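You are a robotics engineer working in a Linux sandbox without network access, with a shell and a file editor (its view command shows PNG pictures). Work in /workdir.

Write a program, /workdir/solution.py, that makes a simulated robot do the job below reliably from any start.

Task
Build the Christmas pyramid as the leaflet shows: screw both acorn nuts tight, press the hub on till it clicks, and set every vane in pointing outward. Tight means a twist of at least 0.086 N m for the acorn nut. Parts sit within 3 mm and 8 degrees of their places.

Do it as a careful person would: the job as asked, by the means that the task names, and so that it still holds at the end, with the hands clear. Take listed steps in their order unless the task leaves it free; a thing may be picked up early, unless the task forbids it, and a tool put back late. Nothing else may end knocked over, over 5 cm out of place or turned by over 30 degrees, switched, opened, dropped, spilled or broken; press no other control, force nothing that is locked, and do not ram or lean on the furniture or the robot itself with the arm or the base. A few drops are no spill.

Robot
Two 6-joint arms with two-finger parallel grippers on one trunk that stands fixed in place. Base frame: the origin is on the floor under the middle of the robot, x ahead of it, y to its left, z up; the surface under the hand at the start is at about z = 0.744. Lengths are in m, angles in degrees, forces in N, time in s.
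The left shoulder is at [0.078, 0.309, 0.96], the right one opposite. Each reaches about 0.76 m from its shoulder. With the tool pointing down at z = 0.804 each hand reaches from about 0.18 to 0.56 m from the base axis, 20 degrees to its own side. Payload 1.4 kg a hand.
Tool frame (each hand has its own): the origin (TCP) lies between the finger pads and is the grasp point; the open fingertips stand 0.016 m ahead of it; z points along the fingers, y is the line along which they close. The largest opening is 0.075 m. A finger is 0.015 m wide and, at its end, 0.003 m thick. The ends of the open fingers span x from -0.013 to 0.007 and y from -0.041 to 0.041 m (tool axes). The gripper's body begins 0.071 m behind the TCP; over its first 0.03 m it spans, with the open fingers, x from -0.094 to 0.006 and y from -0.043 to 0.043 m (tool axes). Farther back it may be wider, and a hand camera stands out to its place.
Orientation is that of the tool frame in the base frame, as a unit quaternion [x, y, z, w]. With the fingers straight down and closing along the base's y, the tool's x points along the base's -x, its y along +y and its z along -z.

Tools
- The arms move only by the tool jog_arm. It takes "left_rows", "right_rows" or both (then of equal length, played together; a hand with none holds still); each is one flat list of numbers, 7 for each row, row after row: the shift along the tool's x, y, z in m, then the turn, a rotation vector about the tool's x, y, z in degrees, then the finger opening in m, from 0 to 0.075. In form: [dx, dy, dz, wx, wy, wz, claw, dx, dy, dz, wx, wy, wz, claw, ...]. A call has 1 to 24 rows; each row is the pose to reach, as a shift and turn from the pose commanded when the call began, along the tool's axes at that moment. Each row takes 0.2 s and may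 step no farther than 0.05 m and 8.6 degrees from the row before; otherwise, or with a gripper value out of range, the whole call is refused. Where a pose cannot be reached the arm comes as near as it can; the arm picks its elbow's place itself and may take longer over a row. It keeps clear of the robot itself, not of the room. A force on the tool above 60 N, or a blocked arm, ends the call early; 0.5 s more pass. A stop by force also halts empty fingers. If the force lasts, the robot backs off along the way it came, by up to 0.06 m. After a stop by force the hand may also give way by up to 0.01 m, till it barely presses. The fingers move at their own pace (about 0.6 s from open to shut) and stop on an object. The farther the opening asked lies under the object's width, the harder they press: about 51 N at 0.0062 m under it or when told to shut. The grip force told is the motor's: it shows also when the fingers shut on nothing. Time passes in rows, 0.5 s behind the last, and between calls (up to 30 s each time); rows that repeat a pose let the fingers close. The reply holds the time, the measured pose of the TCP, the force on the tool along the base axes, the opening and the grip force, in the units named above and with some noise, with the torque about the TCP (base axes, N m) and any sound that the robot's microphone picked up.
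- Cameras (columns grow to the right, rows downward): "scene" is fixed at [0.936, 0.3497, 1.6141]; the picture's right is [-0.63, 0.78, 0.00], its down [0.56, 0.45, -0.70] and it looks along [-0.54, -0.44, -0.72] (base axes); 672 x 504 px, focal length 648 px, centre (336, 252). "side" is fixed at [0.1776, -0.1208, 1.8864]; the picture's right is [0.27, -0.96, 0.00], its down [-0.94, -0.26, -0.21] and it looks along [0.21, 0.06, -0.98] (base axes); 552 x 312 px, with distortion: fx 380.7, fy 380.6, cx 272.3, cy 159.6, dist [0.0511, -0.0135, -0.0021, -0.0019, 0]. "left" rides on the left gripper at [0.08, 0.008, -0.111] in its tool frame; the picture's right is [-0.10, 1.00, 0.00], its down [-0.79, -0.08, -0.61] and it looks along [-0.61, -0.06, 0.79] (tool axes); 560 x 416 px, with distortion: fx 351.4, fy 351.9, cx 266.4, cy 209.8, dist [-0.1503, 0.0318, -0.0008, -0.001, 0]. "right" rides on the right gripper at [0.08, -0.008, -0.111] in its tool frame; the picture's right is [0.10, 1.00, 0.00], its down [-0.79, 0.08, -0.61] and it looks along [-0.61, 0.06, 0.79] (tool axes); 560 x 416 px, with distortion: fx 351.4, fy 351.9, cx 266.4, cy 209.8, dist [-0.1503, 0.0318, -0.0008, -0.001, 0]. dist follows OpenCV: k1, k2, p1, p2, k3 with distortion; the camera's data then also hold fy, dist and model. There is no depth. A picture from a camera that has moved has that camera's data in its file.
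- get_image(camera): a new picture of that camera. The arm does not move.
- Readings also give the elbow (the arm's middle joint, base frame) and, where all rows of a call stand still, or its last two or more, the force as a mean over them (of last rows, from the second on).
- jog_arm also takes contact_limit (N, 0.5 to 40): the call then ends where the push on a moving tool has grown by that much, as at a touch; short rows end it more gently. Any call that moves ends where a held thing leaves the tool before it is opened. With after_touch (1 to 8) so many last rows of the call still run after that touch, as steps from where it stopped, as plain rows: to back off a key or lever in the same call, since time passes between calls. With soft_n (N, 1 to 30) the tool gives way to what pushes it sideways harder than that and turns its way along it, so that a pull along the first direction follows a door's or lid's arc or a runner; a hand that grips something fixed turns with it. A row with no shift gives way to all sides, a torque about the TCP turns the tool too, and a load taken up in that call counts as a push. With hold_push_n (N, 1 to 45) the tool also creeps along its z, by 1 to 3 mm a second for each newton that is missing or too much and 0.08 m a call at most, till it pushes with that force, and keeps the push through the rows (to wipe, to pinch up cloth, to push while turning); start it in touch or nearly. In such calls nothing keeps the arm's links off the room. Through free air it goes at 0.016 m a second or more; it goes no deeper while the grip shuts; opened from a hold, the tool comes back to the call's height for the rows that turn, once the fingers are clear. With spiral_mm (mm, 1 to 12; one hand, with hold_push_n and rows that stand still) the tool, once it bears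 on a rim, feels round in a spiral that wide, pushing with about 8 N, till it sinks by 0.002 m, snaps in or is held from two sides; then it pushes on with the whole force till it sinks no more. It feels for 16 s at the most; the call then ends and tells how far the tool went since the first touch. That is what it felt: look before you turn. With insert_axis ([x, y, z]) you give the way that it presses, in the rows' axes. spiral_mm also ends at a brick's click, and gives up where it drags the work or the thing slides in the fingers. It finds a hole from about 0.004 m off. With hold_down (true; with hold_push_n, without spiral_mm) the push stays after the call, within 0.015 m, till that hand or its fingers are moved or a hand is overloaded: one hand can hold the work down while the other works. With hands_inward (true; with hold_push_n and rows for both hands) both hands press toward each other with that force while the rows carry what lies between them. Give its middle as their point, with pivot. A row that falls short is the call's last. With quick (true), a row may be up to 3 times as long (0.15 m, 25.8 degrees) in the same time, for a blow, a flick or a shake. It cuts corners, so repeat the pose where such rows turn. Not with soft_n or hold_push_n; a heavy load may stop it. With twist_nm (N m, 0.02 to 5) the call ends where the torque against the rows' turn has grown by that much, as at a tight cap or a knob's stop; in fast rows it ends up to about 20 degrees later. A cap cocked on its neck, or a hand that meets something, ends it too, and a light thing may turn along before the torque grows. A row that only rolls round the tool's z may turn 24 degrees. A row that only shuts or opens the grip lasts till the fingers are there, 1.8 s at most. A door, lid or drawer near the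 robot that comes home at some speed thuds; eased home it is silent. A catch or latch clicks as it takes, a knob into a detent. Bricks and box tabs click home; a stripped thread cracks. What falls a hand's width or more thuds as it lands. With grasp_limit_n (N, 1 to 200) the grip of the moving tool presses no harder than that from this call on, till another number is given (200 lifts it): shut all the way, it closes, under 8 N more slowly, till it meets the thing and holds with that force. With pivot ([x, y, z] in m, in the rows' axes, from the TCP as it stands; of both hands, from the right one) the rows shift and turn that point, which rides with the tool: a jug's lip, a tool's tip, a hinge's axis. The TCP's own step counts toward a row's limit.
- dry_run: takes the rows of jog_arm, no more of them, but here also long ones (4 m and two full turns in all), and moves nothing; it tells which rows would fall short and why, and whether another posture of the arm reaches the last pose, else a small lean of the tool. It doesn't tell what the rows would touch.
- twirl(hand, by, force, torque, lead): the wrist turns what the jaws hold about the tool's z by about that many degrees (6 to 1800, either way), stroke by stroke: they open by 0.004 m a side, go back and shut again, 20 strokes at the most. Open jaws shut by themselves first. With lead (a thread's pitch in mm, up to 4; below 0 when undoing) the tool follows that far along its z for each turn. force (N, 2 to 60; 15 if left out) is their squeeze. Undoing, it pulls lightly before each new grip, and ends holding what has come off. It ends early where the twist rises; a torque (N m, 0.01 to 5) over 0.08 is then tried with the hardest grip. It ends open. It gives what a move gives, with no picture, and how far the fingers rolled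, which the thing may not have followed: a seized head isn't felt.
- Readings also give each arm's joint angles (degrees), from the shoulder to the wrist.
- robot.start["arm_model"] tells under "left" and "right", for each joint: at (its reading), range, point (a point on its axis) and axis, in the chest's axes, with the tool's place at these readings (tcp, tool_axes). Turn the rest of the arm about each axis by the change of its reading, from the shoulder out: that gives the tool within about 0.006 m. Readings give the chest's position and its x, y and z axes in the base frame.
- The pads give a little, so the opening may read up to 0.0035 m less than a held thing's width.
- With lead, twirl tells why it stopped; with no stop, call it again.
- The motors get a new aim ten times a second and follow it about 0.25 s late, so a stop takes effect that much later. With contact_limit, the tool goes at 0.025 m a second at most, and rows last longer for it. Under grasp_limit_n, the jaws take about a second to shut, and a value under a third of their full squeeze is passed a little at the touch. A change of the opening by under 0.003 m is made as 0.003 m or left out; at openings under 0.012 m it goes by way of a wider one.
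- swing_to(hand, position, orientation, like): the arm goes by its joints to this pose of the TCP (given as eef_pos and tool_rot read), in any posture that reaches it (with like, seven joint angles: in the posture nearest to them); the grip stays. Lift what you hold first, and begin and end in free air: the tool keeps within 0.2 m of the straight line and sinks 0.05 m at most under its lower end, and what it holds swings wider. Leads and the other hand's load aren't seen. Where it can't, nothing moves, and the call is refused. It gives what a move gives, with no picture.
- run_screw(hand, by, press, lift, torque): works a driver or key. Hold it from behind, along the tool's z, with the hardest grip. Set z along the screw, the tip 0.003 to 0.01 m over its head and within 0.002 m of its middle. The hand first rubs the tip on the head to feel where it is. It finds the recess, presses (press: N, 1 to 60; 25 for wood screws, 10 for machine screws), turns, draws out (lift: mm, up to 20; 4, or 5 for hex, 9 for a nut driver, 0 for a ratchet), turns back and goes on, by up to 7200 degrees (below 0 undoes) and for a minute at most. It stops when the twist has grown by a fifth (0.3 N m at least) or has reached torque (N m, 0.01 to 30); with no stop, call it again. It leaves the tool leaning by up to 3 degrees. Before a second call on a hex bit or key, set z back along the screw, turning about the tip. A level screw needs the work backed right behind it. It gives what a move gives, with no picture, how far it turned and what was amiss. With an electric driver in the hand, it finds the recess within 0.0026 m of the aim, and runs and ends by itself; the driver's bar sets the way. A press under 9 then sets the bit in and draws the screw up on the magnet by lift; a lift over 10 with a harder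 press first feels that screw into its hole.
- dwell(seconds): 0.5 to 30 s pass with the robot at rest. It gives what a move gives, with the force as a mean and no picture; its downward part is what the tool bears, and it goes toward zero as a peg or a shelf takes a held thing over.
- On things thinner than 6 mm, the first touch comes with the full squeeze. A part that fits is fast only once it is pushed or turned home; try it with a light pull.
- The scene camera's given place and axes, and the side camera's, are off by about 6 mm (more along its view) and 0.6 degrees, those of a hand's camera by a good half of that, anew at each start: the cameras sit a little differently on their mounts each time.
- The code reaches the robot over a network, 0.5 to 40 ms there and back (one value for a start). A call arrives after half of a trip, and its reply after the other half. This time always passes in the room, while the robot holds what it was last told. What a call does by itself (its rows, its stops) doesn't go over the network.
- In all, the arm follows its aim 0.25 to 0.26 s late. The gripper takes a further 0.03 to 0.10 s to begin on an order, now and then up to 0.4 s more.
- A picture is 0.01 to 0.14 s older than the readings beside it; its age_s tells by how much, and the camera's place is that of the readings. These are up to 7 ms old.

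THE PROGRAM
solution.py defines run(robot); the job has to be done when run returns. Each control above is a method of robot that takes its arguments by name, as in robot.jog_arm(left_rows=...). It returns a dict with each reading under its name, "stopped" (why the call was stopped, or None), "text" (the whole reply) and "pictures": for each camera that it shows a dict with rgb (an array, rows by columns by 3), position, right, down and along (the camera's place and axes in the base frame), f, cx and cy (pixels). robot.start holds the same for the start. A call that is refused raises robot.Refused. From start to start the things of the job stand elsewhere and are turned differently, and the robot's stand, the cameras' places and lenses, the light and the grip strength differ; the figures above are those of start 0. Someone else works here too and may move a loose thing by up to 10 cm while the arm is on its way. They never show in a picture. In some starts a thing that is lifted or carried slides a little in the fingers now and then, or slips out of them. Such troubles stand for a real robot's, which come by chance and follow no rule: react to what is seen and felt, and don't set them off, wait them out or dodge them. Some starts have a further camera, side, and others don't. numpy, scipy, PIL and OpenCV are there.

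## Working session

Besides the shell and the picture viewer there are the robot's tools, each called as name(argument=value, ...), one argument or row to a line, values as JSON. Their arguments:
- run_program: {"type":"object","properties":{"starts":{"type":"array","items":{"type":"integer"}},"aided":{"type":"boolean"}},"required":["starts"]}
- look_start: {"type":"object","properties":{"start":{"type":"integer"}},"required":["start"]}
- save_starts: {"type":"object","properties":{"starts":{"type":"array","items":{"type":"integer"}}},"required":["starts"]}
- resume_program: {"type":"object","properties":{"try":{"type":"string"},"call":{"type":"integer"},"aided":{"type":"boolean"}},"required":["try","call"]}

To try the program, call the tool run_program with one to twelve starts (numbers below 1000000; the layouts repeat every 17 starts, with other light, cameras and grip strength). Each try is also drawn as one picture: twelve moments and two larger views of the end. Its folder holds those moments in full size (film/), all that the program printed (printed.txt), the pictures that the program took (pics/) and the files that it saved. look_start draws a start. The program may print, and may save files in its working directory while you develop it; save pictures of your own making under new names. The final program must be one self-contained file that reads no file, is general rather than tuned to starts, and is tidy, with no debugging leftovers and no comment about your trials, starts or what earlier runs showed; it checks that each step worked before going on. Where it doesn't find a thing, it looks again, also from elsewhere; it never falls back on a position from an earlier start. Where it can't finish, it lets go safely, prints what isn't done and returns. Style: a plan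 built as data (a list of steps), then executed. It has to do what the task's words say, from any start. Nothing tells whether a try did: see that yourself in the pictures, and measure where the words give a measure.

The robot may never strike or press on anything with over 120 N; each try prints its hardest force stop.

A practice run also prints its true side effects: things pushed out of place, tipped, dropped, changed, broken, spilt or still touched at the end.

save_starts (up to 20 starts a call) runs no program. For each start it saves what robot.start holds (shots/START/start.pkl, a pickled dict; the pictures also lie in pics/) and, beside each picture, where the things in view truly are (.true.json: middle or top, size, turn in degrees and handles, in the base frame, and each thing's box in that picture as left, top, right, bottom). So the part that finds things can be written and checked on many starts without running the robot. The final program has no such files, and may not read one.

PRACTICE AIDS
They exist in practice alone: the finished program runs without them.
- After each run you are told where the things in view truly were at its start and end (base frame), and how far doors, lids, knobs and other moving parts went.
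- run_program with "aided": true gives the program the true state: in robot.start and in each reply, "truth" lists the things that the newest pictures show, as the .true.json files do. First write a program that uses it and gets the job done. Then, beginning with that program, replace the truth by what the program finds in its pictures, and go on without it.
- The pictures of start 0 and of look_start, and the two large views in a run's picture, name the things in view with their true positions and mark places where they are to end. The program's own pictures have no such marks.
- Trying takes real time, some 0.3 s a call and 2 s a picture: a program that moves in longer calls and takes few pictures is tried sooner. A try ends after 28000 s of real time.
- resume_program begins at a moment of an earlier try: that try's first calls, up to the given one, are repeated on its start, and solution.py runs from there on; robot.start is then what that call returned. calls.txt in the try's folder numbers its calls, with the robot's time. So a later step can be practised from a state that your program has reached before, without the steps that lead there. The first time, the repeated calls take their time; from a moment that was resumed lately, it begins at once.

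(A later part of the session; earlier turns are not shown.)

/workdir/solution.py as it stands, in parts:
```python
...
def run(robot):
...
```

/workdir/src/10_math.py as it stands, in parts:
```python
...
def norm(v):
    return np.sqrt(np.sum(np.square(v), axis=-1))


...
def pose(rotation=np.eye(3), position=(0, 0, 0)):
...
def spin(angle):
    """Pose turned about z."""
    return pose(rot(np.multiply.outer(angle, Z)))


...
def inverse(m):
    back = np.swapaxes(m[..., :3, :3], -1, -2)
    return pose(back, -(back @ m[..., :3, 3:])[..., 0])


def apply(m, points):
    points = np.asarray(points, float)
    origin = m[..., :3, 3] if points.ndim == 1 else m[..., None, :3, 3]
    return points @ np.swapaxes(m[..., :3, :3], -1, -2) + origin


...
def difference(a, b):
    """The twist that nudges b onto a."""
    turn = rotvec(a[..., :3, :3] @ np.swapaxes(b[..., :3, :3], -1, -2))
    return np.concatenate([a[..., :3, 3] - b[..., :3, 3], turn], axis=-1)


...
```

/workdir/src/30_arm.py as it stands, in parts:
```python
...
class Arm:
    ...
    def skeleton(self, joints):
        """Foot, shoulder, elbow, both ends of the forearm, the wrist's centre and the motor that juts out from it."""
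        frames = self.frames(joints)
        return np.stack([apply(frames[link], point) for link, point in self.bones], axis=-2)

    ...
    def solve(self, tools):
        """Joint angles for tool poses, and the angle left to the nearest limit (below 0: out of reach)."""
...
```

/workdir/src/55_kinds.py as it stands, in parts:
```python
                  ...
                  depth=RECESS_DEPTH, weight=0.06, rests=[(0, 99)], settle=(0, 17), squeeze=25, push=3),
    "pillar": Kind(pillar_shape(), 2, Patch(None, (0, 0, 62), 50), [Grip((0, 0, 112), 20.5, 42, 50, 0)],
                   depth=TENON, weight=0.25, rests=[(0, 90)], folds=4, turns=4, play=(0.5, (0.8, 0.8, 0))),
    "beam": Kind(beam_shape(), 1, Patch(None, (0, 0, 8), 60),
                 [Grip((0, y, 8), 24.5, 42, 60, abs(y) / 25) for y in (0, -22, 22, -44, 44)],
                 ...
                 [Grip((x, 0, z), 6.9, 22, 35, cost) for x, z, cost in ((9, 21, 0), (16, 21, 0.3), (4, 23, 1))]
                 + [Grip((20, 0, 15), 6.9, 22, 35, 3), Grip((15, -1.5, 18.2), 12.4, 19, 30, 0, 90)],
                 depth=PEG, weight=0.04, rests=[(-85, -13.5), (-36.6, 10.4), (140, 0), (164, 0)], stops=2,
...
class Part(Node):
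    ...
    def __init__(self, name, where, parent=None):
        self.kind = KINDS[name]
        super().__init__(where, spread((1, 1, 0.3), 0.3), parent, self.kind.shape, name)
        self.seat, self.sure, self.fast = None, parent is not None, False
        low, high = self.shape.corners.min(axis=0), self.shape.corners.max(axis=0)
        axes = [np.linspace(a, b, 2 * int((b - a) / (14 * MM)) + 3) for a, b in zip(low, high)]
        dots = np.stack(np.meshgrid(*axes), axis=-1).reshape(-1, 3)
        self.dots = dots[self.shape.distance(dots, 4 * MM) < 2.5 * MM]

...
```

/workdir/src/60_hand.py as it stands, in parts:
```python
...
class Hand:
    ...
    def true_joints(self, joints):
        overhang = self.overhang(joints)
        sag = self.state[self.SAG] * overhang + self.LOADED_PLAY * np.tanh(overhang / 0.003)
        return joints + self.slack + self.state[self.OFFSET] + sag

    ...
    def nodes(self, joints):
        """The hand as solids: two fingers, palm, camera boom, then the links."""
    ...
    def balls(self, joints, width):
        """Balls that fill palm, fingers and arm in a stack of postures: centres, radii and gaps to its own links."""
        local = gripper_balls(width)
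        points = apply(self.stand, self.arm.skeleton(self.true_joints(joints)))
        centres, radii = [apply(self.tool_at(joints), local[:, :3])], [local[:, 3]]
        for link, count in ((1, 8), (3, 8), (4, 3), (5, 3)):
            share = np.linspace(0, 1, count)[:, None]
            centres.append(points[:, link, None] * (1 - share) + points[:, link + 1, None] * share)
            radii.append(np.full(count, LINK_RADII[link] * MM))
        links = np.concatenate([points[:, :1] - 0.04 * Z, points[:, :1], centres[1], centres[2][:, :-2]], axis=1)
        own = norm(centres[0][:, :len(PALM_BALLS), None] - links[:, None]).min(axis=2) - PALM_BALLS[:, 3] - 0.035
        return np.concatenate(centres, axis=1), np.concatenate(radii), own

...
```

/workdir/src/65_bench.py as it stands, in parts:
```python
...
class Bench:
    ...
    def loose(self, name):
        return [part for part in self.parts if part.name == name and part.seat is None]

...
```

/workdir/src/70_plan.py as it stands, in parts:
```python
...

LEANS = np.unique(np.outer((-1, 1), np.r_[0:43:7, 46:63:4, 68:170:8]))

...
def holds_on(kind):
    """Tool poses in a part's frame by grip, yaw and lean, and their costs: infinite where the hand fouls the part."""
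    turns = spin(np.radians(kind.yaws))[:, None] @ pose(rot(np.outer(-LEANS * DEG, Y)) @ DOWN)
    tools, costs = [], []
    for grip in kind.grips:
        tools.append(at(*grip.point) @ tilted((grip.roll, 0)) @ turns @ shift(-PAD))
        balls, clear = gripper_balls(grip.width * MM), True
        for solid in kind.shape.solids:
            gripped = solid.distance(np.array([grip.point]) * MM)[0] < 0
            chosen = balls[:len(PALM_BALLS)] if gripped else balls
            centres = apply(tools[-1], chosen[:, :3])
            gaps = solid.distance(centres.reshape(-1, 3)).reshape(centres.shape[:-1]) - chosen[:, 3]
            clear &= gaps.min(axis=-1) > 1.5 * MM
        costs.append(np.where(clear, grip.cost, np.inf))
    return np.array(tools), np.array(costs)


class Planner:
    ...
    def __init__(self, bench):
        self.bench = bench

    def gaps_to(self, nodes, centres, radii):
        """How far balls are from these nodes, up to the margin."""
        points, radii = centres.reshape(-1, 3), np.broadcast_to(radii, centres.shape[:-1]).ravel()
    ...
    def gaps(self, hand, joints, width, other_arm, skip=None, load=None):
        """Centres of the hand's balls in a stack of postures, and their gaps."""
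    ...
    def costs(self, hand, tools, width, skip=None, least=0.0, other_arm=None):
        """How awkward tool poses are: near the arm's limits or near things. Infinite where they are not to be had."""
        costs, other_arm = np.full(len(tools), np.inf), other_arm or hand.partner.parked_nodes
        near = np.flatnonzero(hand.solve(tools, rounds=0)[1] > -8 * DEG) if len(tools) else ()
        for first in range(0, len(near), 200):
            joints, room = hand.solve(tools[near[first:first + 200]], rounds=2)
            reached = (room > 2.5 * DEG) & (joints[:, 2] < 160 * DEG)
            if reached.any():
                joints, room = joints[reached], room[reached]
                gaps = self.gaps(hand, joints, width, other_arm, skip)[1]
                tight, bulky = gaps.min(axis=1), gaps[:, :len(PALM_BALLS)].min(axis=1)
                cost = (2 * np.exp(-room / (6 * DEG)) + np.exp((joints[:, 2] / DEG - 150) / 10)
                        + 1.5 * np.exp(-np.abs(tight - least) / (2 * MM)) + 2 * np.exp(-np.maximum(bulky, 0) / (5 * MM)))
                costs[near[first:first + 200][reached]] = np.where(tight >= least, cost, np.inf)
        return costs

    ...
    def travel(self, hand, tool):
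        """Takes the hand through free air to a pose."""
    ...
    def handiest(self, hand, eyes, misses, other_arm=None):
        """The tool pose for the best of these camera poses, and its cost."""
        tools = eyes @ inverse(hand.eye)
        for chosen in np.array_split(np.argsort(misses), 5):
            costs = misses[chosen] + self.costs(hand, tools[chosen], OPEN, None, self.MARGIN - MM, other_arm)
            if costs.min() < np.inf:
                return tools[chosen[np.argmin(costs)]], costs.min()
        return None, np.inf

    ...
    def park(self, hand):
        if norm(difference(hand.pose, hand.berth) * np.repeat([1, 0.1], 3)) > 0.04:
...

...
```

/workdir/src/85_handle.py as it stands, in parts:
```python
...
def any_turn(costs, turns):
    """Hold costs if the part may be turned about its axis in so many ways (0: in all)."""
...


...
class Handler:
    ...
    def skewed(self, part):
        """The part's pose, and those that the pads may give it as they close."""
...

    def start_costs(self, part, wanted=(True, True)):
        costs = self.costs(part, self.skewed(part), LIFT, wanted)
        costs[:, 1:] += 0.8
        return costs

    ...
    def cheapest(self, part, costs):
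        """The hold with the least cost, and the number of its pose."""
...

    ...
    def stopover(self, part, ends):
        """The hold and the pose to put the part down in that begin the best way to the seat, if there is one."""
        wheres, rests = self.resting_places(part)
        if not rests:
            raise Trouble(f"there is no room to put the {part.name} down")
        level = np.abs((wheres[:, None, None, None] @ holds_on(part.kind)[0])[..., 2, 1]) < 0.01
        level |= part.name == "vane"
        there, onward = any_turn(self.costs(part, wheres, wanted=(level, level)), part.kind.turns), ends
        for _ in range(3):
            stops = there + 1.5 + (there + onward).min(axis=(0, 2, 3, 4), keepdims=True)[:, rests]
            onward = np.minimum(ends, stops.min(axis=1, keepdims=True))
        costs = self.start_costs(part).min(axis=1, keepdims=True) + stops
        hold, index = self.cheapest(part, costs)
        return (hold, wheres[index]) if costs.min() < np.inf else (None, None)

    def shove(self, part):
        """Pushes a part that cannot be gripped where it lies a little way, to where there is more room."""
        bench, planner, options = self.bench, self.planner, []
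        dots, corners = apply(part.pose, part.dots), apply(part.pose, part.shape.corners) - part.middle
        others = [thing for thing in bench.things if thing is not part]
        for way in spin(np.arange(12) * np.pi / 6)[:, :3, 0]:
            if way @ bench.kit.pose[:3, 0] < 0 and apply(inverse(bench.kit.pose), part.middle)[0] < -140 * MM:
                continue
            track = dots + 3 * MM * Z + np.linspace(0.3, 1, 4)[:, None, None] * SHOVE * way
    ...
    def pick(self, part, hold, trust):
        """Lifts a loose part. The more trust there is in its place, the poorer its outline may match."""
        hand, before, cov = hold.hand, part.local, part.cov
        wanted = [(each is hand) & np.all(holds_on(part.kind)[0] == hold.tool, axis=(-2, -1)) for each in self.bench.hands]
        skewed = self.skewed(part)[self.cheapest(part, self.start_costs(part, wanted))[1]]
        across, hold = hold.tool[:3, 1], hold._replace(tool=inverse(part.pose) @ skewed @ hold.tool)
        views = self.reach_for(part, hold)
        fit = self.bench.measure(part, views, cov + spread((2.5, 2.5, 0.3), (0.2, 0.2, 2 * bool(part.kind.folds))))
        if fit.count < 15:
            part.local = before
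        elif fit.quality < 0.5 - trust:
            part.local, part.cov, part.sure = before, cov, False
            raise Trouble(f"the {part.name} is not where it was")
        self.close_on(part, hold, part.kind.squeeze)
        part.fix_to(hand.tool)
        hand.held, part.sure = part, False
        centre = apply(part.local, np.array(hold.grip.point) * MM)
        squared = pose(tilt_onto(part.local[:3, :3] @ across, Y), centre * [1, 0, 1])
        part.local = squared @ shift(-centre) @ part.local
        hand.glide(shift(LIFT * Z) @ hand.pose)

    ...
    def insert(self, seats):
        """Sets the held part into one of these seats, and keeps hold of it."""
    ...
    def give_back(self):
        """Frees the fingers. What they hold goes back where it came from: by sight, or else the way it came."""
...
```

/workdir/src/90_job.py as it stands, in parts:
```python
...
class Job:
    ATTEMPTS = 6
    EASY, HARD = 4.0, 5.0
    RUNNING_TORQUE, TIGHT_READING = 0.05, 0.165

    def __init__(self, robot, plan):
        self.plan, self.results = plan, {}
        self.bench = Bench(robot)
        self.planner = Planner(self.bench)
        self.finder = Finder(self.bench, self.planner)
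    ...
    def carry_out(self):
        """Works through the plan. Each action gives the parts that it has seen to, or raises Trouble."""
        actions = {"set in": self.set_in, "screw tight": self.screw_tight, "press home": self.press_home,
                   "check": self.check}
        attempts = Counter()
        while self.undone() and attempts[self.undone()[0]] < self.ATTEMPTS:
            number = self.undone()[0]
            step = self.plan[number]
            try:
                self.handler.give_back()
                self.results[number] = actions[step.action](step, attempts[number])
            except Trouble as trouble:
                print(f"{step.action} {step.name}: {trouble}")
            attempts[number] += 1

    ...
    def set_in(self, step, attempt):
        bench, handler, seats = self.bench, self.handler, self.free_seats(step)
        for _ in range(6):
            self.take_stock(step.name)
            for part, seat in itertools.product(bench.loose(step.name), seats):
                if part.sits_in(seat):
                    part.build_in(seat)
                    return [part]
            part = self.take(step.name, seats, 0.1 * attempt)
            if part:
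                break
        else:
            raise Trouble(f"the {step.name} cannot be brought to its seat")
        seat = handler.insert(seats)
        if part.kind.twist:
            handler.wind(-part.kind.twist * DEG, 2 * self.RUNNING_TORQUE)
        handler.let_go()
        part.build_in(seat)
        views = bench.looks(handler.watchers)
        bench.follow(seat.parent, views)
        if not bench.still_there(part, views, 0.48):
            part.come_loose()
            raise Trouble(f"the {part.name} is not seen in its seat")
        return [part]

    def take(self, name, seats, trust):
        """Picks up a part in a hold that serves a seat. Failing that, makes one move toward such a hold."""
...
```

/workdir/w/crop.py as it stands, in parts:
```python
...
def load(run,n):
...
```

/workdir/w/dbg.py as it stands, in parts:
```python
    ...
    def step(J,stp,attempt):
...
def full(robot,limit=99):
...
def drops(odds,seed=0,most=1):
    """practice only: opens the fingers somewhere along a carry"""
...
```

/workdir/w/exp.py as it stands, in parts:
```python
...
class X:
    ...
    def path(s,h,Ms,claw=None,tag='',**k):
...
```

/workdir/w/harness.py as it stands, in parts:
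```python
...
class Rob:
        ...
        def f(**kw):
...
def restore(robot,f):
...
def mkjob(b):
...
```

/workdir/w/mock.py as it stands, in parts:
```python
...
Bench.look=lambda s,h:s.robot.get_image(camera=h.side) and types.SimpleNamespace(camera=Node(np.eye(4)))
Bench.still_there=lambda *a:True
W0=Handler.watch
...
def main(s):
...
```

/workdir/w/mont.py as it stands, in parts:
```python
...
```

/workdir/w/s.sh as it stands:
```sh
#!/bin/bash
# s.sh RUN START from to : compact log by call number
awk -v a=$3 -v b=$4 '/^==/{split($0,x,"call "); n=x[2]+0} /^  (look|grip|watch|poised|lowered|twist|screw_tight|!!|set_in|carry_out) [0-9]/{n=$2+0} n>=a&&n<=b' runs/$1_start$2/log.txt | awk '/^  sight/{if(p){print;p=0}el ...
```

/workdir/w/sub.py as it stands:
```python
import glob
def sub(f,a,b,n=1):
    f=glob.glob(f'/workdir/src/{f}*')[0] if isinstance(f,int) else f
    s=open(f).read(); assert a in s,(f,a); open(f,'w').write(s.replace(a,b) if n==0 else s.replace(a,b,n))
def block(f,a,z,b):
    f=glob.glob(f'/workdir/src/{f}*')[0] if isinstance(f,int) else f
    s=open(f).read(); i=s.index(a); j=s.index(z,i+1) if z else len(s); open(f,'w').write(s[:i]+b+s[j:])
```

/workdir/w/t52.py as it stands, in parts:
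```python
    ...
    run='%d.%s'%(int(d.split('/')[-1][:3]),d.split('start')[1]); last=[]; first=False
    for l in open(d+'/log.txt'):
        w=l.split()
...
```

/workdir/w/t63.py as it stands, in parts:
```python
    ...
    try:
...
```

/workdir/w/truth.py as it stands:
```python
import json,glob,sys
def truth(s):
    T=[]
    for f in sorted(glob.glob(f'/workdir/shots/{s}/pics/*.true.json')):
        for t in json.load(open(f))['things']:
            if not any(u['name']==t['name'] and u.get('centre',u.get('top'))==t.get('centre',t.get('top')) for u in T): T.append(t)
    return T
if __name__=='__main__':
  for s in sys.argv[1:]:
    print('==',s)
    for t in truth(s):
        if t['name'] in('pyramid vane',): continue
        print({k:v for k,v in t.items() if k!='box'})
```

```bash
cd /workdir/w && export OMP_NUM_THREADS=1 OPENBLAS_NUM_THREADS=1 && python - <<'EOF'
from sub import *
sub(70,'''            chosen = balls[:len(PALM_BALLS)] if gripped else balls''','''            narrow = not grip.roll and np.ptp(solid.corners[:, 1]) < grip.width * MM
            chosen = balls[:len(PALM_BALLS)] if gripped or narrow else balls''')
sub(55,'''Patch(None, (0, 0, 62), 50), [Grip((0, 0, 112), 20.5, 42, 50, 0)],
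''','''Patch(None, (0, 0, 62), 50),
                   [Grip((0, 0, 112), 20.5, 42, 50, 0)] + [Grip((0, 0, z), 17, 30, 40, 100 / z) for z in (92, 66, 44)],
''')
block(85,"        level = np.abs((wheres","    def shove",'''        kind, slants = part.kind, (wheres[:, None, None, None] @ holds_on(part.kind)[0])[..., 2, 1]
        steady = (np.abs(slants) < 0.01) | (part.name == "vane")
        unturned = self.costs(part, wheres, wanted=(steady, steady))
        there, onward = unturned if kind.turns == 1 else any_turn(unturned, 0), ends
        for _ in range(3):
            stops = there + 1.5 + (there + onward).min(axis=(0, 2, 3, 4), keepdims=True)[:, rests]
            onward = np.minimum(ends, stops.min(axis=1, keepdims=True))
        costs = self.start_costs(part).min(axis=1, keepdims=True) + stops
        if costs.min() == np.inf:
            return None, None
        hand, index, grip, yaw, lean = np.unravel_index(np.argmin(costs), costs.shape)
        turn = kind.yaws[np.argmin(unturned[hand, index, grip, :, lean])] - kind.yaws[yaw] if kind.turns > 1 else 0
        return self.cheapest(part, costs)[0], wheres[index] @ spin(turn * DEG)

''')
EOF
python t63.py 68 69 2>&1 | grep -v snap > o0.txt & python t63.py 71 | grep -v snap; wait; cat o0.txt
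```

```text
71/fnd_117.pkl ok 1 r0 r-0 r-0 r-0 pil:R21/1.0 [90 36]
71/fnd_47.pkl ok 8 r-0 r-0 van:R-14/1.6 STOP-van:R-14/19.9 r-112 van:L14/1.5 STOP-van:L14/15.1 r-37 van:L14/3.2 [74 33]
71/fnd_138.pkl ok 1 r0 r-0 r-0 r-0 bea:R14/1.1 [100 35]
71/fnd_64.pkl ok 8 r-0 r-0 r-78 van:R-7/1.3 STOP-van:R14/17.4 r-37 van:L28/3.1 [76 33]
71/fnd_81.pkl the vane cannot be taken where it lies 4 r-0 r-0
71/fnd_100.pkl ok 3 r-0 r-0 r-0 pil:L-84/2.6 STOP-pil:L-84/9.3 r90 pil:L58/3.4 [112 29]
68/fnd_110.pkl ok 1 r0 r0 r-0 r0 r-0 r-0 pil:L50/2.9 [91 36]
68/fnd_92.pkl ok 1 r0 r-0 r0 r-0 r-0 pil:R46/2.8 [47 45]
68/fnd_65.pkl ok 6 r-0 r0 r-0 r-0 van:R35/0.6 STOP-van:R21/14.5 r-37 van:R14/2.4 [85 33]
68/fnd_130.pkl ok 1 r0 r0 r-0 r0 r-0 r-0 bea:R-21/1.3 [69 28]
68/fnd_48.pkl ok 8 r-0 r0 r-0 r-0 van:R-14/1.8 STOP-van:R-7/19.7 r-86 van:R-7/1.3 STOP-van:L14/14.8 r-37 van:R14/2.4 [65 34]
69/fnd_113.pkl ok 3 r0 r0 r0 r180 r-0 r-0 pil:L124/2.0 STOP-pil:L116/9.2 r90 pil:L58/3.1 [112 29]
69/fnd_77.pkl ok 8 r0 r0 r180 r-0 r-0 r-79 van:R7/0.6 STOP-van:R21/13.8 r-37 van:R21/2.9 [83 34]
69/fnd_135.pkl ok 1 r0 r0 r0 r180 r-0 r-0 bea:R-14/1.2 [64 28]
69/fnd_60.pkl ok 1 r0 r0 r180 r-0 r-0 van:R21/3.0 [83 34]
69/fnd_96.pkl no clear way for the right hand 4 r0 r0 r180 r-0 r-0 pil:R68/6.7
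69/fnd_43.pkl ok 1 r0 r0 r180 r-0 r-0 van:R-7/2.8 [63 32]
```

```bash
cd /workdir/w && export OMP_NUM_THREADS=1 OPENBLAS_NUM_THREADS=1 && python - <<'EOF'
from sub import *
sub(85,'''        costs[:, 1:] += 0.8
        return costs''','''        costs[:, 1:] += 0.8
        return costs + part.tried''')
sub(85,'''        across, hold = hold.tool[:3, 1]''','''        part.tried = part.tried + 1.5 * maximum_filter(np.array(wanted), (1, 9, 99, 3))[:, None]
        across, hold = hold.tool[:3, 1]''')
sub(55,'''        self.seat, self.sure, self.fast = None, parent is not None, False
''','''        self.seat, self.sure, self.fast = None, parent is not None, False
        self.tried = 0  # added to the costs of holds like those that were tried on it
''')
EOF
cat > t65.py <<'EOF'
from harness import *
b,_=restore(None,sys.argv[1]); part=b.parts[-1]; J=mkjob(b); H=J.handler; P=J.planner; loc,k=holds_on(part.kind); g=int(sys.argv[2]); grip=part.kind.grips[g]; h=b.hands[1]
for s,W in enumerate(H.skewed(part)):
  for y in range(2):
    for l,lean in enumerate(LEANS):
        T=W@loc[g,y,l]
        if T[2,2]<-.6:
            q,room=h.solve(T[None]); gp=P.gaps(h,q,grip.opening*MM,h.partner.parked_nodes,part)[1][0]; print(s,y,lean,k[g,y,l],np.round(q[0]/DEG),'%.0f'%(room[0]/DEG),'gap %.1f'%(gp.min()/MM),gp.argmin())
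EOF
python t65.py 041_start71/fnd_81.pkl 3 | awk 'NR%2==0'
```

```text
0 0 -156 3.0 [   9.   26.  133.   34.  115. -169.] -51 gap 3.3 93
0 0 -140 3.0 [   8.   37.  115.   57.  111. -164.] -46 gap 2.2 93
0 0 -124 inf [   5.   51.   96.   78.  106. -160.] -42 gap -5.1 23
0 0 156 3.0 [  4.  59. 176. -99. 113. 161.] -43 gap -26.9 173
0 1 -164 3.0 [ 10.  18. 157. -27. 118.  -9.] 18 gap -1.7 23
0 1 116 inf [ -0.  78.  58.  96. 107.  18.] -8 gap -21.7 3
0 1 132 inf [  2.  61.  81.  74. 111.  15.] 14 gap -17.5 2
0 1 148 inf [  5.  46. 102.  52. 114.  10.] 36 gap -5.3 75
0 1 164 inf [  7.  33. 121.  29. 117.   5.] 54 gap 1.6 64
1 0 -156 3.0 [ -7.  21. 133.  34.  95. 164.] -46 gap 8.3 93
1 0 -140 3.0 [ -5.  33. 115.  56.  98. 168.] -50 gap 7.2 93
1 0 -124 inf [ -4.  48.  96.  77.  99. 171.] -53 gap -3.6 23
1 0 148 3.0 [-26.  60. 175. -99.  69. 151.] -33 gap -33.2 174
1 0 164 3.0 [-19.  22. 171. -43.  80. 153.] -35 gap -8.9 141
1 1 -156 3.0 [-12.  12. 162. -33.  81. -20.] 13 gap -6.8 23
1 1 116 inf [-3. 77. 59. 94. 99. -6.] -6 gap -22.3 3
1 1 132 inf [-3. 59. 82. 72. 98. -9.] 16 gap -16.2 2
1 1 148 inf [ -4.  43. 102.  51.  96. -12.] 37 gap -0.6 75
1 1 164 inf [ -5.  30. 120.  30.  93. -15.] 55 gap 9.1 24
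```

```bash
cd /workdir/w && export OMP_NUM_THREADS=1 OPENBLAS_NUM_THREADS=1 && python - <<'EOF'
from sub import *
sub(55,"Grip((20, 0, 15)","Grip((14, 0, 15)"); sub(70,"68:170:8","68:181:8")
sub(90,"ATTEMPTS = 6","ATTEMPTS = 10"); sub(90,'''        for _ in range(6):
            self.take_stock''','''        for _ in range(7):
            self.take_stock''')
sub(90,"self.take(step.name, seats, 0.1 * attempt)","self.take(step.name, seats, min(0.1 * attempt, 0.3))")
EOF
python t63.py 71 | grep -v snap | grep "_81"; grep -h '!!' ../runs/040_start*/log.txt | cut -c1-200 | head -8; grep -c "meet the robot" ../runs/038_*/log.txt | tr '\n' ' ' | sed 's/..\/runs\/038_start//g; s/\/log.txt//g'; python mock.py 4 12 | grep -v snap > o0.txt & python mock.py 11 2 | grep -v snap; wait; cat o0.txt
```

```text
71/fnd_81.pkl ok 8 r-0 r-0 van:R164/4.3 STOP-van:R180/39.8 r-112 van:L-7/1.3 STOP-van:L0/19.4 r-37 van:L-28/3.4 [NONE]
  !! 30 jog_arm ["left hand out of reach, approached as far as the arm can: row 18 (row 18: the arm would meet the robot's body; short by 0.007 m and 3.0 degrees)"]
  !! 29 jog_arm ["left hand out of reach, approached as far as the arm can: row 8 (row 8: the arm would meet the robot's body; short by 0.008 m and 2.0 degrees)"]
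  !! 58 jog_arm ["left hand out of reach, approached as far as the arm can: row 2 (row 2: the arm would meet the robot's body; short by 0.008 m and 2.0 degrees)"]
51:2 53:0 54:0 55:0 56:1 58:0 61:0 62:0 63:0 65:2 66:0 67:0 11 ok cpu 25 t 1404 calls 722 car:L-14/0.9 [77 47] spr:L-35/1.5 [67 32] ang:L-35/2.2 [61 32] tea:R0/1.1 [72 31] tea:L-7/1.4 [52 40] tea:L-21/1.5 [68 40] tea:L0/1.5 [58 40] pil:L21/0.9 [102 35] pil:L14/0.8 [59 36] bea:R14/1.1 [96 35] nut:L14/1.2 [87 31] span195-nut:L7/5.4 nut:L21/1.2 [82 31] span195-nut:R7/4.4 hub:R14/1.6 [98 40] van:R-7/3.5 [59 32] van:R21/2.8 [89 34] van:R21/3.2 [71 33] van:R28/4.1 [106 34] van:R-21/6.5 TURN-van:L28/1.0 van:R-7/3.8 [59 32] TURN-van:L28/1.0 van:R-7/3.8 [59 32]
2 ok cpu 50 t 1643 calls 841 car:L-14/0.8 [77 47] spr:L100/0.5 STOP-spr:L100/7.4 TURN-car:R58/1.3 spr:L-54/4.8 [81 26] ang:L-35/2.0 [NONE] tea:L-7/3.4 [92 40] tea:L-42/2.6 [72 31] tea:L0/1.1 [91 40] tea:L0/1.1 [58 31] pil:L21/0.9 [70 36] pil:L14/0.8 [56 36] bea:L21/1.2 [106 35] nut:L14/1.0 [87 31] span195-nut:L7/4.7 nut:L28/1.1 [72 31] span135-nut:L42/6.5 hub:L21/1.2 [104 41] van:R35/3.2 [85 34] van:L-21/4.4 [57 34] van:R42/5.2 TURN-hub:R28/0.6 van:R35/3.3 [92 34] TURN-hub:L28/0.6 van:R35/3.3 [92 34] van:R0/0.7 STOP-van:R0/6.4 [64 32] TURN-van:L28/1.0 van:R35/3.3 [92 34] van:R0/0.7 STOP-van:R0/6.4 [64 32] TURN-van:L28/1.2 TURN-van:L28/1.0 van:R35/3.3 [92 34]
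set in carousel: the carousel does not go in
set in carousel: the carousel does not go in
   MOCK unreachable [ 35.25  68.26  13.75  74.9   77.1  -26.07]
4 ok cpu 28 t 1883 calls 1131 car:L58/2.5 [105 30] car:L58/4.0 [105 30] car:R58/3.8 [92 30] spr:L50/3.2 [76 41] ang:L54/4.3 [123 32] tea:R-7/1.6 [52 40] tea:R21/1.8 [54 31] tea:L28/2.4 [104 31] tea:L-14/1.4 [87 40] pil:L50/2.9 [90 29] pil:L28/2.0 [75 36] bea:R-21/1.4 [70 28] nut:R14/1.3 [84 31] span150-nut:R35/5.7 nut:L28/1.7 [89 31] span135-nut:R42/6.6 hub:R21/1.2 [110 32] van:R28/3.9 [79 33] van:R28/3.8 [87 34] TURN-hub:R35/0.7 van:R28/3.3 [80 33] TURN-van:R35/1.2 van:R28/2.9 [79 33] TURN-van:R28/1.0 van:R28/2.9 [80 33] TURN-van:R28/1.0 van:R28/2.9 [80 33]
12 ok cpu 43 t 1461 calls 749 car:L-14/0.8 [76 47] spr:L-14/1.4 [61 32] ang:L84/0.7 STOP-ang:L84/8.2 TURN-car:L21/1.5 ang:L-50/4.9 [79 26] tea:L-21/1.8 [69 31] tea:L-21/1.8 [71 31] tea:L-7/1.4 [94 40] tea:L-14/1.5 [67 31] pil:L14/0.8 [60 36] pil:L7/0.7 [64 36] bea:R21/2.2 [107 35] nut:L-7/1.0 [58 31] span195-nut:L7/4.1 nut:L-21/1.3 [69 45] span195-nut:R7/4.5 hub:L-14/1.7 [63 32] van:L0/3.6 [93 35] van:R21/2.8 [68 33] van:R21/2.9 [81 33] TURN-hub:R28/0.6 van:R21/2.9 [89 34] TURN-van:L21/0.9 van:R-7/3.4 [67 32] van:R-7/4.5 [83 44]
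```

```bash
cd /workdir/w && export OMP_NUM_THREADS=1 OPENBLAS_NUM_THREADS=1 && cat > t66.py <<'EOF'
from mock import *
L=Handler.lower
def lo(s,t,*a):
    r=L(s,t,*a); h=s.hold.hand; print('lower',r,np.round(tw(difference(h.pose,t)),1),np.round(h.joints/DEG)); return r
Handler.lower=lo
mp=make_plan; import mock; mock.make_plan=lambda:mp()[:1]; Job.ATTEMPTS=1
main('4')
EOF
python t66.py | tail -4; sed -n 28,32p ../runs/040_start56/calls.txt | cut -c1-200; grep -B3 -A3 '!! 30' ../runs/040_start56/log.txt | cut -c1-150;  grep -B2 -A2 '!! 58' ../runs/040_start65/log.txt | cut -c1-150; grep -B3 -A1 'meet the rob' ../runs/038_start51/log.txt | cut -c1-150
```

```text
lower False [ 2.7 -0.9 20.4 -0.6 -0.6  0. ] [ 42.  47.  88. -14.  87.  -0.]
lower False [ 2.  -1.7 20.4 -0.6 -0.6 -0.1] [ 42.  48.  88. -13.  87.  -0.]
set in carousel: the carousel does not go in
4 UNDONE 1 cpu 3 t 261 calls 205 car:L58/2.5 [105 30]
28 75.9 s jog_arm
29 77.9 s jog_arm
30 82.0 s jog_arm
31 82.0 s get_image
32 83.1 s swing_to
  find_shelf trunk q 0.64 68 [ 2.7  0.  -0.3  0.   0.   0. ] 0.90/21 0.49/47
== set in carousel attempt 3 call 27 t 70 wall 88 cpu 15
 inspect tea light [-182.  232.   -2.] tilt 36
  !! 30 jog_arm ["left hand out of reach, approached as far as the arm can: row 18 (row 18: the arm would meet the robot's body; short by 0.007 m and 
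  look 31 l q 0.77 [-0.2  1.1 -0.1  0.1  0.2  0.5] base [-0.  -0.3  0. ] 
  look 34 l q 0.84 [ 0.4 -0.9  0.6 -0.1 -0.1 -0.4] base [0.2 0.  0.1] 
  examine 0.63 tea light [-182.  232.   -1.] tilt 38
  examine 0.59 nut [-213.  361.    7.] tilt 165
 inspect nut [-213.  361.    7.] tilt 165
  !! 58 jog_arm ["left hand out of reach, approached as far as the arm can: row 2 (row 2: the arm would meet the robot's body; short by 0.008 m and 2.
  look 59 l q 0.74 [ 0.4  0.3  0.1 -0.  -0.   0. ] base [0. 0. 0.] 
  look 63 l q 0.72 [ 0.6 -0.2 -0.2 -0.1 -0.1  0.2] base [0. 0. 0.] 
 choose take tea light R pose 0 grip 0 yaw 165 lean 42 cost 3.4
  look 133 r q 0.75 [ 0.6 -0.7 -0.1 -0.  -0.1  0.2] base [0. 0. 0.] 
  pick tea light q 0.69 139 [ 0.4  0.6 -0.8 -0.  -2.8  2.9]
  !! 134 jog_arm ["right hand out of reach, approached as far as the arm can: row 10 (row 10: the arm would meet the robot's body; short by 0.004 m an
  !! 135 jog_arm ["right hand out of reach, approached as far as the arm can: row 1 (row 1: the arm would meet the robot's body; short by 0.006 m and 
  grip 136 [ 2.4 -2.   9.3 -0.3 -0.6 -0.1] w 35.4 g 9.6 F [ 1.1 -0.8  4.2] T [0.01 0.02 0.  ]
```

```bash
cd /workdir/w && export OMP_NUM_THREADS=1 OPENBLAS_NUM_THREADS=1 && sed -i 's/^Bench.still_there=lambda \*a:True/Bench.still_there=lambda *a:True\nHand.resting=lambda s,q:q+s.drag[:,0]/' mock.py && cat > t67.py <<'EOF'
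from crop import *
for run,ck,n,k in(('40.56',27,31,0),('40.65',None,59,0),('40.65',None,30,0)):
    d='%03d_start%s'%(40,run[3:]); f=sorted(glob.glob('../runs/'+d+'/ck_*'))[0]; b,_=restore(None,f[8:]); h=b.hands[k]
    js=glob.glob('../runs/'+d+'/pics/*%03d_left.json'%n)
    try: v,_=load(run,n)
    except Exception as e: print(e); continue
    T=v.camera.pose@inverse(h.eye); q,room=h.solve(T[None]); C,R,own=h.balls(q,OPEN); S=apply(h.stand,h.arm.skeleton(h.true_joints(q)))[0]
    i=own[0].argmin(); g=Planner(b); g.MARGIN=.1; tg=g.gaps_to([b.trunk],C,R)[0]
    print(np.round(q[0]/DEG),'own %.0f'%(own.min()/MM),PALM_BALLS[i]/MM,np.round(C[0,i]/MM),'trunk %.0f'%(tg.min()/MM),tg.argmin(),np.round(C[0,tg.argmin()]/MM),'tcp',np.round(T[:3,3]/MM)); print(np.round(S/MM).tolist())
EOF
python t67.py
```

```text
[ 11. -27. 141.  65.  85. -52.] own 35 [ -8. -29. -69.  20.] [160. 277. 976.] trunk 29 93 [147. 277. 893.] tcp [183. 293. 906.]
[[53.0, 296.0, 919.0], [73.0, 292.0, 960.0], [-46.0, 315.0, 1195.0], [-29.0, 311.0, 1232.0], [198.0, 267.0, 1149.0], [200.0, 267.0, 1075.0], [271.0, 253.0, 1078.0]]
[-52. -38. 133.  81.  87. -76.] own 33 [ -8. -29. -69.  20.] [  91.  363. 1030.] trunk 48 156 [ 78. 309. 961.] tcp [101. 390. 961.]
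[[66.0, 293.0, 920.0], [78.0, 309.0, 961.0], [-23.0, 180.0, 1168.0], [-21.0, 184.0, 1208.0], [128.0, 379.0, 1204.0], [129.0, 379.0, 1130.0], [172.0, 437.0, 1131.0]]
[-51. -37. 132.  83.  86. -76.] own 35 [ -8. -29. -69.  20.] [  94.  363. 1035.] trunk 48 156 [ 78. 308. 961.] tcp [104. 388. 965.]
[[66.0, 293.0, 920.0], [78.0, 308.0, 961.0], [-23.0, 185.0, 1171.0], [-21.0, 188.0, 1211.0], [131.0, 381.0, 1209.0], [131.0, 380.0, 1135.0], [176.0, 436.0, 1134.0]]
```

```bash
cd /workdir/w && export OMP_NUM_THREADS=1 OPENBLAS_NUM_THREADS=1 && python - <<'EOF'
from sub import *
block(60,"        links = np.concatenate([points[:, :1] - 0.04","        return np.concatenate(centres",'''        foot = np.concatenate([points[:, :1] - 0.03 * Z, points[:, :2]], axis=1)
        own = norm(centres[0][:, :, None] - foot[:, None]).min(axis=2) - local[:, 3] - 0.075
        links, palm = np.concatenate([centres[1], centres[2][:, :-2]], axis=1), slice(len(PALM_BALLS))
        folded = norm(centres[0][:, palm, None] - links[:, None]).min(axis=2) - local[palm, 3] - 0.035
        own[:, palm] = np.minimum(own[:, palm], folded)
''')
EOF
python mock.py 4 12 | grep -v snap > o0.txt & python mock.py 11 038_start65/$(cd ../runs/038_start65; ls ck_* | sort -t_ -k2 -n | head -1) | grep -v snap; wait; cat o0.txt
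cat > ../solution.py <<'EOF'
import sys; sys.path.insert(0,'/workdir/w')
import dbg
def run(robot):
    dbg.drops({'vane':.45,'pillar':.4,'beam':.3,'hub':.4,'nut':.25,'carousel':.3,'angel':.2,'spruce':.2,'tea light':.1},int(robot.start['left_eef_pos'][0]*1e4))
    dbg.full(robot)
EOF
```

```text
11 ok cpu 35 t 1372 calls 711 car:L-14/0.9 [75 47] spr:L-35/1.5 [67 32] ang:L-35/2.2 [62 32] tea:R0/1.1 [72 31] tea:L-7/1.4 [52 40] tea:L-21/1.5 [67 40] tea:L0/1.5 [58 40] pil:L21/0.9 [92 36] pil:L14/0.8 [59 36] bea:R14/1.1 [96 35] nut:L14/1.2 [80 31] span195-nut:L7/5.4 nut:L21/1.2 [82 31] span195-nut:R7/4.4 hub:R14/1.6 [98 41] van:R-7/3.5 [59 32] van:R21/2.8 [89 34] van:R21/3.2 [71 33] van:R28/4.1 [106 34] van:R-21/6.5 TURN-van:L28/1.0 van:R-21/4.4 [66 32] TURN-van:L28/1.0 van:R-21/4.5 [66 32]
set in nut: the nut cannot be taken where it lies
set in nut: the nut cannot be taken where it lies
set in nut: the nut cannot be taken where it lies
set in nut: the nut cannot be taken where it lies
set in nut: the nut cannot be taken where it lies
set in nut: the nut cannot be taken where it lies
set in nut: the nut cannot be taken where it lies
set in nut: the nut cannot be taken where it lies
set in nut: the nut cannot be taken where it lies
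set in nut: the nut cannot be taken where it lies
038_start65/ck_58.pkl UNDONE 11 cpu 122 t 855 calls 437 car:L-14/0.8 [61 52] spr:L100/0.6 STOP-spr:L68/5.9 spr:L-35/1.4 [73 41] ang:L-14/1.8 [64 32] tea:R-7/1.1 [78 31] tea:R-7/1.3 [62 31] tea:L0/1.7 [75 40] tea:L0/1.4 [60 31] pil:L21/0.9 [79 36] pil:L14/0.7 [63 36] bea:L21/2.9 [106 35] nut:L14/1.1 [57 31] span195-nut:R7/4.2
   MOCK unreachable [ 35.28  68.22  13.75  74.85  77.14 -26.04]
4 ok cpu 36 t 1405 calls 737 car:L58/2.5 [105 30] spr:L46/2.6 [77 41] TURN-spr:R46/1.4 ang:L50/2.6 [115 32] tea:R-7/1.6 [52 40] tea:R21/1.8 [84 31] tea:L28/2.4 [123 31] tea:L-14/1.4 [87 40] pil:L50/2.9 [90 29] pil:L28/2.0 [75 36] bea:R-21/1.4 [70 28] nut:R14/1.3 [97 31] span150-nut:R35/5.7 nut:L28/1.7 [89 31] span135-nut:R42/6.6 hub:R21/1.2 [110 32] van:R28/3.9 [79 33] van:R28/3.8 [87 34] TURN-hub:R35/0.7 van:R28/3.3 [79 33] TURN-van:R35/1.2 van:R28/2.9 [79 33] TURN-van:R28/1.0 van:R28/2.9 [79 33] TURN-van:R28/1.0 van:R28/2.9 [79 33]
12 ok cpu 57 t 1445 calls 741 car:L-14/0.8 [76 47] spr:L-14/1.4 [61 32] ang:L84/0.7 STOP-ang:L84/8.2 TURN-car:L21/1.5 ang:L-50/4.9 [79 26] tea:L-21/1.8 [69 31] tea:L-21/2.0 [71 31] tea:L-7/1.4 [85 40] tea:L-14/1.5 [67 31] pil:L14/0.8 [60 36] pil:L7/0.7 [64 36] bea:R21/2.2 [107 35] nut:L-7/1.0 [58 31] span195-nut:L7/4.1 nut:L-21/1.3 [69 45] span195-nut:R7/4.5 hub:L-14/1.7 [63 32] van:L0/3.6 [93 35] van:R21/2.8 [68 33] van:R21/2.9 [81 33] TURN-hub:R28/0.6 van:R21/2.9 [89 34] TURN-van:L21/0.9 van:R-7/3.6 [67 32] van:R-7/4.5 [83 44]
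```

```bash
cd /workdir/w && export OMP_NUM_THREADS=1 OPENBLAS_NUM_THREADS=1 && grep "nut" ../runs/038_start65/log.txt | grep "examine\|choose\|inspect" | cut -c1-100 | head -20; python - <<'EOF'
from harness import *
b,_=restore(None,'038_start65/ck_58.pkl'); J=mkjob(b)
for p in b.loose('nut'): print(p.position,p.tilt/DEG,J.handler.start_costs(p).min())
print(b.trunk.position)
EOF
```

```text
  examine 0.81 nut [ 12. 342.   1.] tilt 0
  examine 0.56 nut [-213.  361.    7.] tilt 165
  examine 0.50 nut [ 20. 229.   7.] tilt 57
 inspect nut [-213.  361.    7.] tilt 165
 inspect nut [ 20. 229.   7.] tilt 57
  examine 0.55 nut [-213.  361.    7.] tilt 165
 inspect nut [-213.  361.    7.] tilt 165
  examine 0.60 nut [-216.  359.    7.] tilt 165
 inspect nut [ 12. 342.   1.] tilt 0
  examine 0.77 nut [ 12. 342.   1.] tilt 0
 choose take nut L pose 1 grip 0 yaw 255 lean 7 cost 1.1
 choose turning_hold nut R pose 13 grip 0 yaw 135 lean 7 cost 4.2
 choose take nut L pose 0 grip 0 yaw 0 lean -164 cost inf
 choose take nut L pose 0 grip 2 yaw 195 lean 148 cost 6.1
 choose stopover nut L pose 9 grip 2 yaw 195 lean 148 cost 14.6
 inspect nut [ 89. 308.  26.] tilt 101
  examine 0.51 nut [ 79. 296.   6.] tilt 58
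  examine 0.68 nut [ 86. 259.  17.] tilt 138
 inspect nut [ 86. 259.  17.] tilt 138
  examine 0.69 nut [ 86. 259.  17.] tilt 137
[0.41 0.27 0.76] 0.009008437107793374 0.5262428255944311
[0.18 0.31 0.76] 164.8238483091573 inf
[0.   0.   0.01]
```

```bash
cd /workdir/w && export OMP_NUM_THREADS=1 OPENBLAS_NUM_THREADS=1 && N=$(grep "== set in nut" ../runs/038_start65/log.txt | sed -n 2p | sed 's/.*call \([0-9]*\).*/\1/'); python - <<EOF
from harness import *
b,_=restore(None,'038_start65/ck_$N.pkl'); J=mkjob(b)
for p in b.loose('nut'): c=J.handler.start_costs(p); print(p.position*1000,p.tilt/DEG,c.min(),(c<np.inf).sum())
b,_=restore(None,'038_start65/ck_58.pkl'); J=mkjob(b); print([p.position*1000 for p in b.loose('nut')])
EOF
```

```text
[180.42 308.64 764.47] 164.8238483091573 inf 0
[array([406.62, 272.86, 757.79]), array([180.42, 308.64, 764.47])]
```

```bash
cd /workdir/w && export OMP_NUM_THREADS=1 OPENBLAS_NUM_THREADS=1 && N=$(grep "== set in nut" ../runs/038_start65/log.txt | sed -n 2p | sed 's/.*call \([0-9]*\).*/\1/'); grep "== set in nut\|^set in" ../runs/038_start65/log.txt | cut -c1-70; bash -c "cd ..; X=look bash w/s.sh 038 65 $N $((N+12))" | head -12; cat > t68.py <<EOF
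from harness import *
b,_=restore(None,'038_start65/ck_$N.pkl'); J=mkjob(b)
for p in b.loose('nut'): c=J.handler.start_costs(p); print(p.position*1000,p.tilt/DEG,c.min(),(c<np.inf).sum())
EOF
sed -i 's/local\[:, 3\] - 0.075/local[:, 3] - 0.0/' ../src/60_hand.py; python t68.py; sed -i 's/local\[:, 3\] - 0.0$/local[:, 3] - 0.075/' ../src/60_hand.py; grep -n "0.075" ../src/60_hand.py
```

```text
== set in nut attempt 0 call 341 t 781 wall 1200 cpu 104
== set in nut attempt 0 call 500 t 1108 wall 1984 cpu 115
== set in nut attempt 0 call 500 t 1108
 choose take nut L pose 0 grip 0 yaw 0 lean -164 cost inf
 choose take nut L pose 0 grip 2 yaw 195 lean 148 cost 6.1
 choose stopover nut L pose 9 grip 2 yaw 195 lean 148 cost 14.6
 pick nut q 0.67 122 [-1.2 0.1 8.3 -4.7 2.9 -1.8]
 grip 507 [1.4 1. -0.3 -0.2 0.2 -0.6] w 22.0
 put_down [89. 308. 26.] [-0.08 -0.98 -0.19]
 sight nut q 0.60 107 [-0.8 0.7 -0.8 1.2 -1.4 1.6]
 inspect nut [89. 308. 26.] tilt 101
[180.42 308.64 764.47] 164.8238483091573 6.0680918965646455 1
7:OPEN = 0.075
166:        own = norm(centres[0][:, :, None] - foot[:, None]).min(axis=2) - local[:, 3] - 0.075
```

```bash
cd /workdir/w && export OMP_NUM_THREADS=1 OPENBLAS_NUM_THREADS=1 && python - <<'EOF'
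from sub import *
block(60,"        foot = np.concatenate([points","        return np.concatenate(centres",'''        links = np.concatenate([points[:, :1] - 0.04 * Z, points[:, :1], centres[1], centres[2][:, :-2]], axis=1)
        own = norm(centres[0][:, :len(PALM_BALLS), None] - links[:, None]).min(axis=2) - PALM_BALLS[:, 3] - 0.035
''')
sub(70,'''        tools = eyes @ inverse(hand.eye)
''','''        tools = eyes @ inverse(hand.eye)
        misses = misses + 10 * (norm(tools[:, :3, 3] - hand.arm.foot) < 0.16)
''')
sub(70,'''        self.bench = bench

    def gaps_to''','''        self.bench = bench
        self.leeway = 0.0  # how much of the padding round the hands may be used up

    def gaps_to''')
sub(70,"np.where(tight >= least, cost, np.inf)","np.where(tight >= least - self.leeway, cost, np.inf)")
sub(70,"+ 1.5 * np.exp(-np.abs(tight - least) / (2 * MM))","+ 1.5 * np.exp(np.minimum((least - tight) / (2 * MM), 2))")
sub(90,'''            step = self.plan[number]
''','''            step = self.plan[number]
            self.planner.leeway = np.clip(attempts[number] - 1, 0, 3) * MM
''')
EOF
python mock.py 038_start65/ck_58.pkl | grep -v snap | cut -c1-700
```

```text
set in spruce: no clear way for the right hand
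set in spruce: no clear way for the right hand
set in spruce: no clear way for the right hand
set in spruce: no clear way for the right hand
set in spruce: no clear way for the right hand
set in spruce: no clear way for the right hand
set in spruce: no clear way for the right hand
set in spruce: no clear way for the right hand
set in spruce: no clear way for the right hand
set in spruce: no clear way for the right hand
038_start65/ck_58.pkl UNDONE 23 cpu 118 t 81 calls 38 car:L-14/0.8 [77 47] spr:L100/0.6 STOP-spr:L68/5.9 spr:L100/0.6 STOP-spr:L84/7.2 spr:L100/0.6 STOP-spr:L68/7.4 spr:L100/0.6 STOP-spr:L100/7.5 spr:L116/1.0 STOP-spr:L-100/7.5 spr:L116/1.0 STOP-spr:L-116/8.0 spr:L116/1.0 STOP-spr:L116/8.4 spr:L132/1.6 STOP-spr:L84/8.7 spr:L132/1.6 STOP-spr:L68/8.9 spr:L132/1.6 STOP-spr:L100/9.0
```

```bash
cd /workdir/w && export OMP_NUM_THREADS=1 OPENBLAS_NUM_THREADS=1 && cat > t66.py <<'EOF'
from mock import *
R=Planner.route
def ro(s,h,goal):
    r=R(s,h,goal)
    if r is None:
        o=h.partner; E=np.array([h.joints,goal]); c,g=s.gaps(h,E,h.width,o.nodes(o.joints)); c,g2=s.gaps(h,E,h.width,[])
        print(h.side,np.round(E/DEG),np.round(h.pose[:3,3],3),g.min(1)/MM,g.argmin(1),g2.min(1)/MM,'other',np.round(o.joints/DEG),o.pose[:3,3])
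        P=np.linspace(*E,12); print(s.gaps(h,P,h.width,o.nodes(o.joints))[1].min(1)/MM, s.gaps(h,P,h.width,[])[1].min(1)/MM)
    return r
Planner.route=ro
mp=make_plan; import mock; mock.make_plan=lambda:mp()[:2]; Job.ATTEMPTS=1
main('038_start65/ck_58.pkl')
EOF
python t66.py | tail -12
```

```text
[ 14.    14.     1.87 -37.83 -66.79 -77.49 -75.43 -57.7  -42.57  -8.42  14.    14.  ] [14. 14. 14. 14. 14. 14. 14. 14. 14. 14. 14. 14.]
right [[106. -29. 116.  86. 125.  96.]
 [-24.  -4. 104.  73.  89. -22.]] [ 0.1  -0.15  1.03] [14. 14.] [172   0] [14. 14.] other [ 62.  49.  61.  68. 104. -84.] [ 0.36 -0.07  0.88]
[ 14.    14.    -3.2  -27.28 -54.95 -70.01 -56.46 -44.78 -33.45  -6.58  14.    14.  ] [14. 14. 14. 14. 14. 14. 14. 14. 14. 14. 14. 14.]
set in spruce: no clear way for the right hand
right [[106. -29. 116.  86. 125.  96.]
 [-24.  -4. 104.  73.  89. -22.]] [ 0.1  -0.15  1.03] [14. 14.] [172   0] [14. 14.] other [ 62.  49.  61.  68. 104. -84.] [ 0.36 -0.07  0.88]
[ 14.    14.    -3.2  -27.29 -54.96 -70.01 -56.47 -44.78 -33.46  -6.59  14.    14.  ] [14. 14. 14. 14. 14. 14. 14. 14. 14. 14. 14. 14.]
right [[106. -29. 116.  86. 125.  96.]
 [-24.  -4. 104.  73.  89. -22.]] [ 0.1  -0.15  1.03] [14. 14.] [172   0] [14. 14.] other [ 62.  49.  61.  68. 104. -84.] [ 0.36 -0.07  0.88]
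[ 14.    14.    -3.2  -27.29 -54.96 -70.01 -56.47 -44.78 -33.46  -6.59  14.    14.  ] [14. 14. 14. 14. 14. 14. 14. 14. 14. 14. 14. 14.]
038_start65/ck_58.pkl UNDONE 1 cpu 20 t 82 calls 38 car:L-14/0.8 [77 47] spr:L100/0.6 STOP-spr:L68/5.9
```

```bash
cd /workdir/w && export OMP_NUM_THREADS=1 OPENBLAS_NUM_THREADS=1 && python - <<'EOF'
from sub import *
block(70,"    def go(self",None,'''    def go(self, hand, tool):
        """Gets the other arm out of the way, if need be by making room for it, then travels."""
        try:
            self.park(hand.partner)
        except Trouble:
            self.park(hand)
            self.park(hand.partner)
        self.travel(hand, tool)
''')
block(90,'''        with contextlib.suppress(Trouble):
            self.handler.give_back()''',"    def check",'''        bench = self.bench
        with contextlib.suppress(Trouble, bench.robot.Refused):
            self.handler.give_back()
        for hand in 2 * sorted(bench.hands, key=lambda each: -norm(each.pose[:3, 3] - bench.base.position)):
            with contextlib.suppress(Trouble, bench.robot.Refused):
                self.planner.park(hand)

''')
EOF
python mock.py 038_start65/ck_58.pkl | grep -v snap | cut -c1-900
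```

```text
038_start65/ck_58.pkl ok cpu 63 t 1506 calls 758 car:L-14/0.8 [77 47] spr:L100/0.6 STOP-spr:L68/5.9 spr:L-35/1.4 [73 41] ang:L-14/1.8 [64 32] tea:R-7/1.1 [78 31] tea:R-7/1.3 [62 31] tea:L0/1.7 [75 40] tea:L0/1.4 [60 31] pil:L21/0.9 [79 36] pil:L14/0.7 [63 36] bea:L21/2.9 [106 35] nut:L14/1.1 [57 31] span195-nut:R7/4.2 nut:L148/6.2 STOP-nut:L148/14.7 nut:L62/2.6 [NONE] span195-nut:R0/3.9 hub:R7/1.1 [104 41] van:R-7/3.1 [64 32] van:R0/2.1 [66 33] van:R0/2.1 [99 35] van:R7/2.1 [87 34] van:R-21/5.4 TURN-van:L28/1.0 van:R-7/3.1 [97 35] TURN-van:L28/1.0 van:R-21/5.2 [66 31]
```

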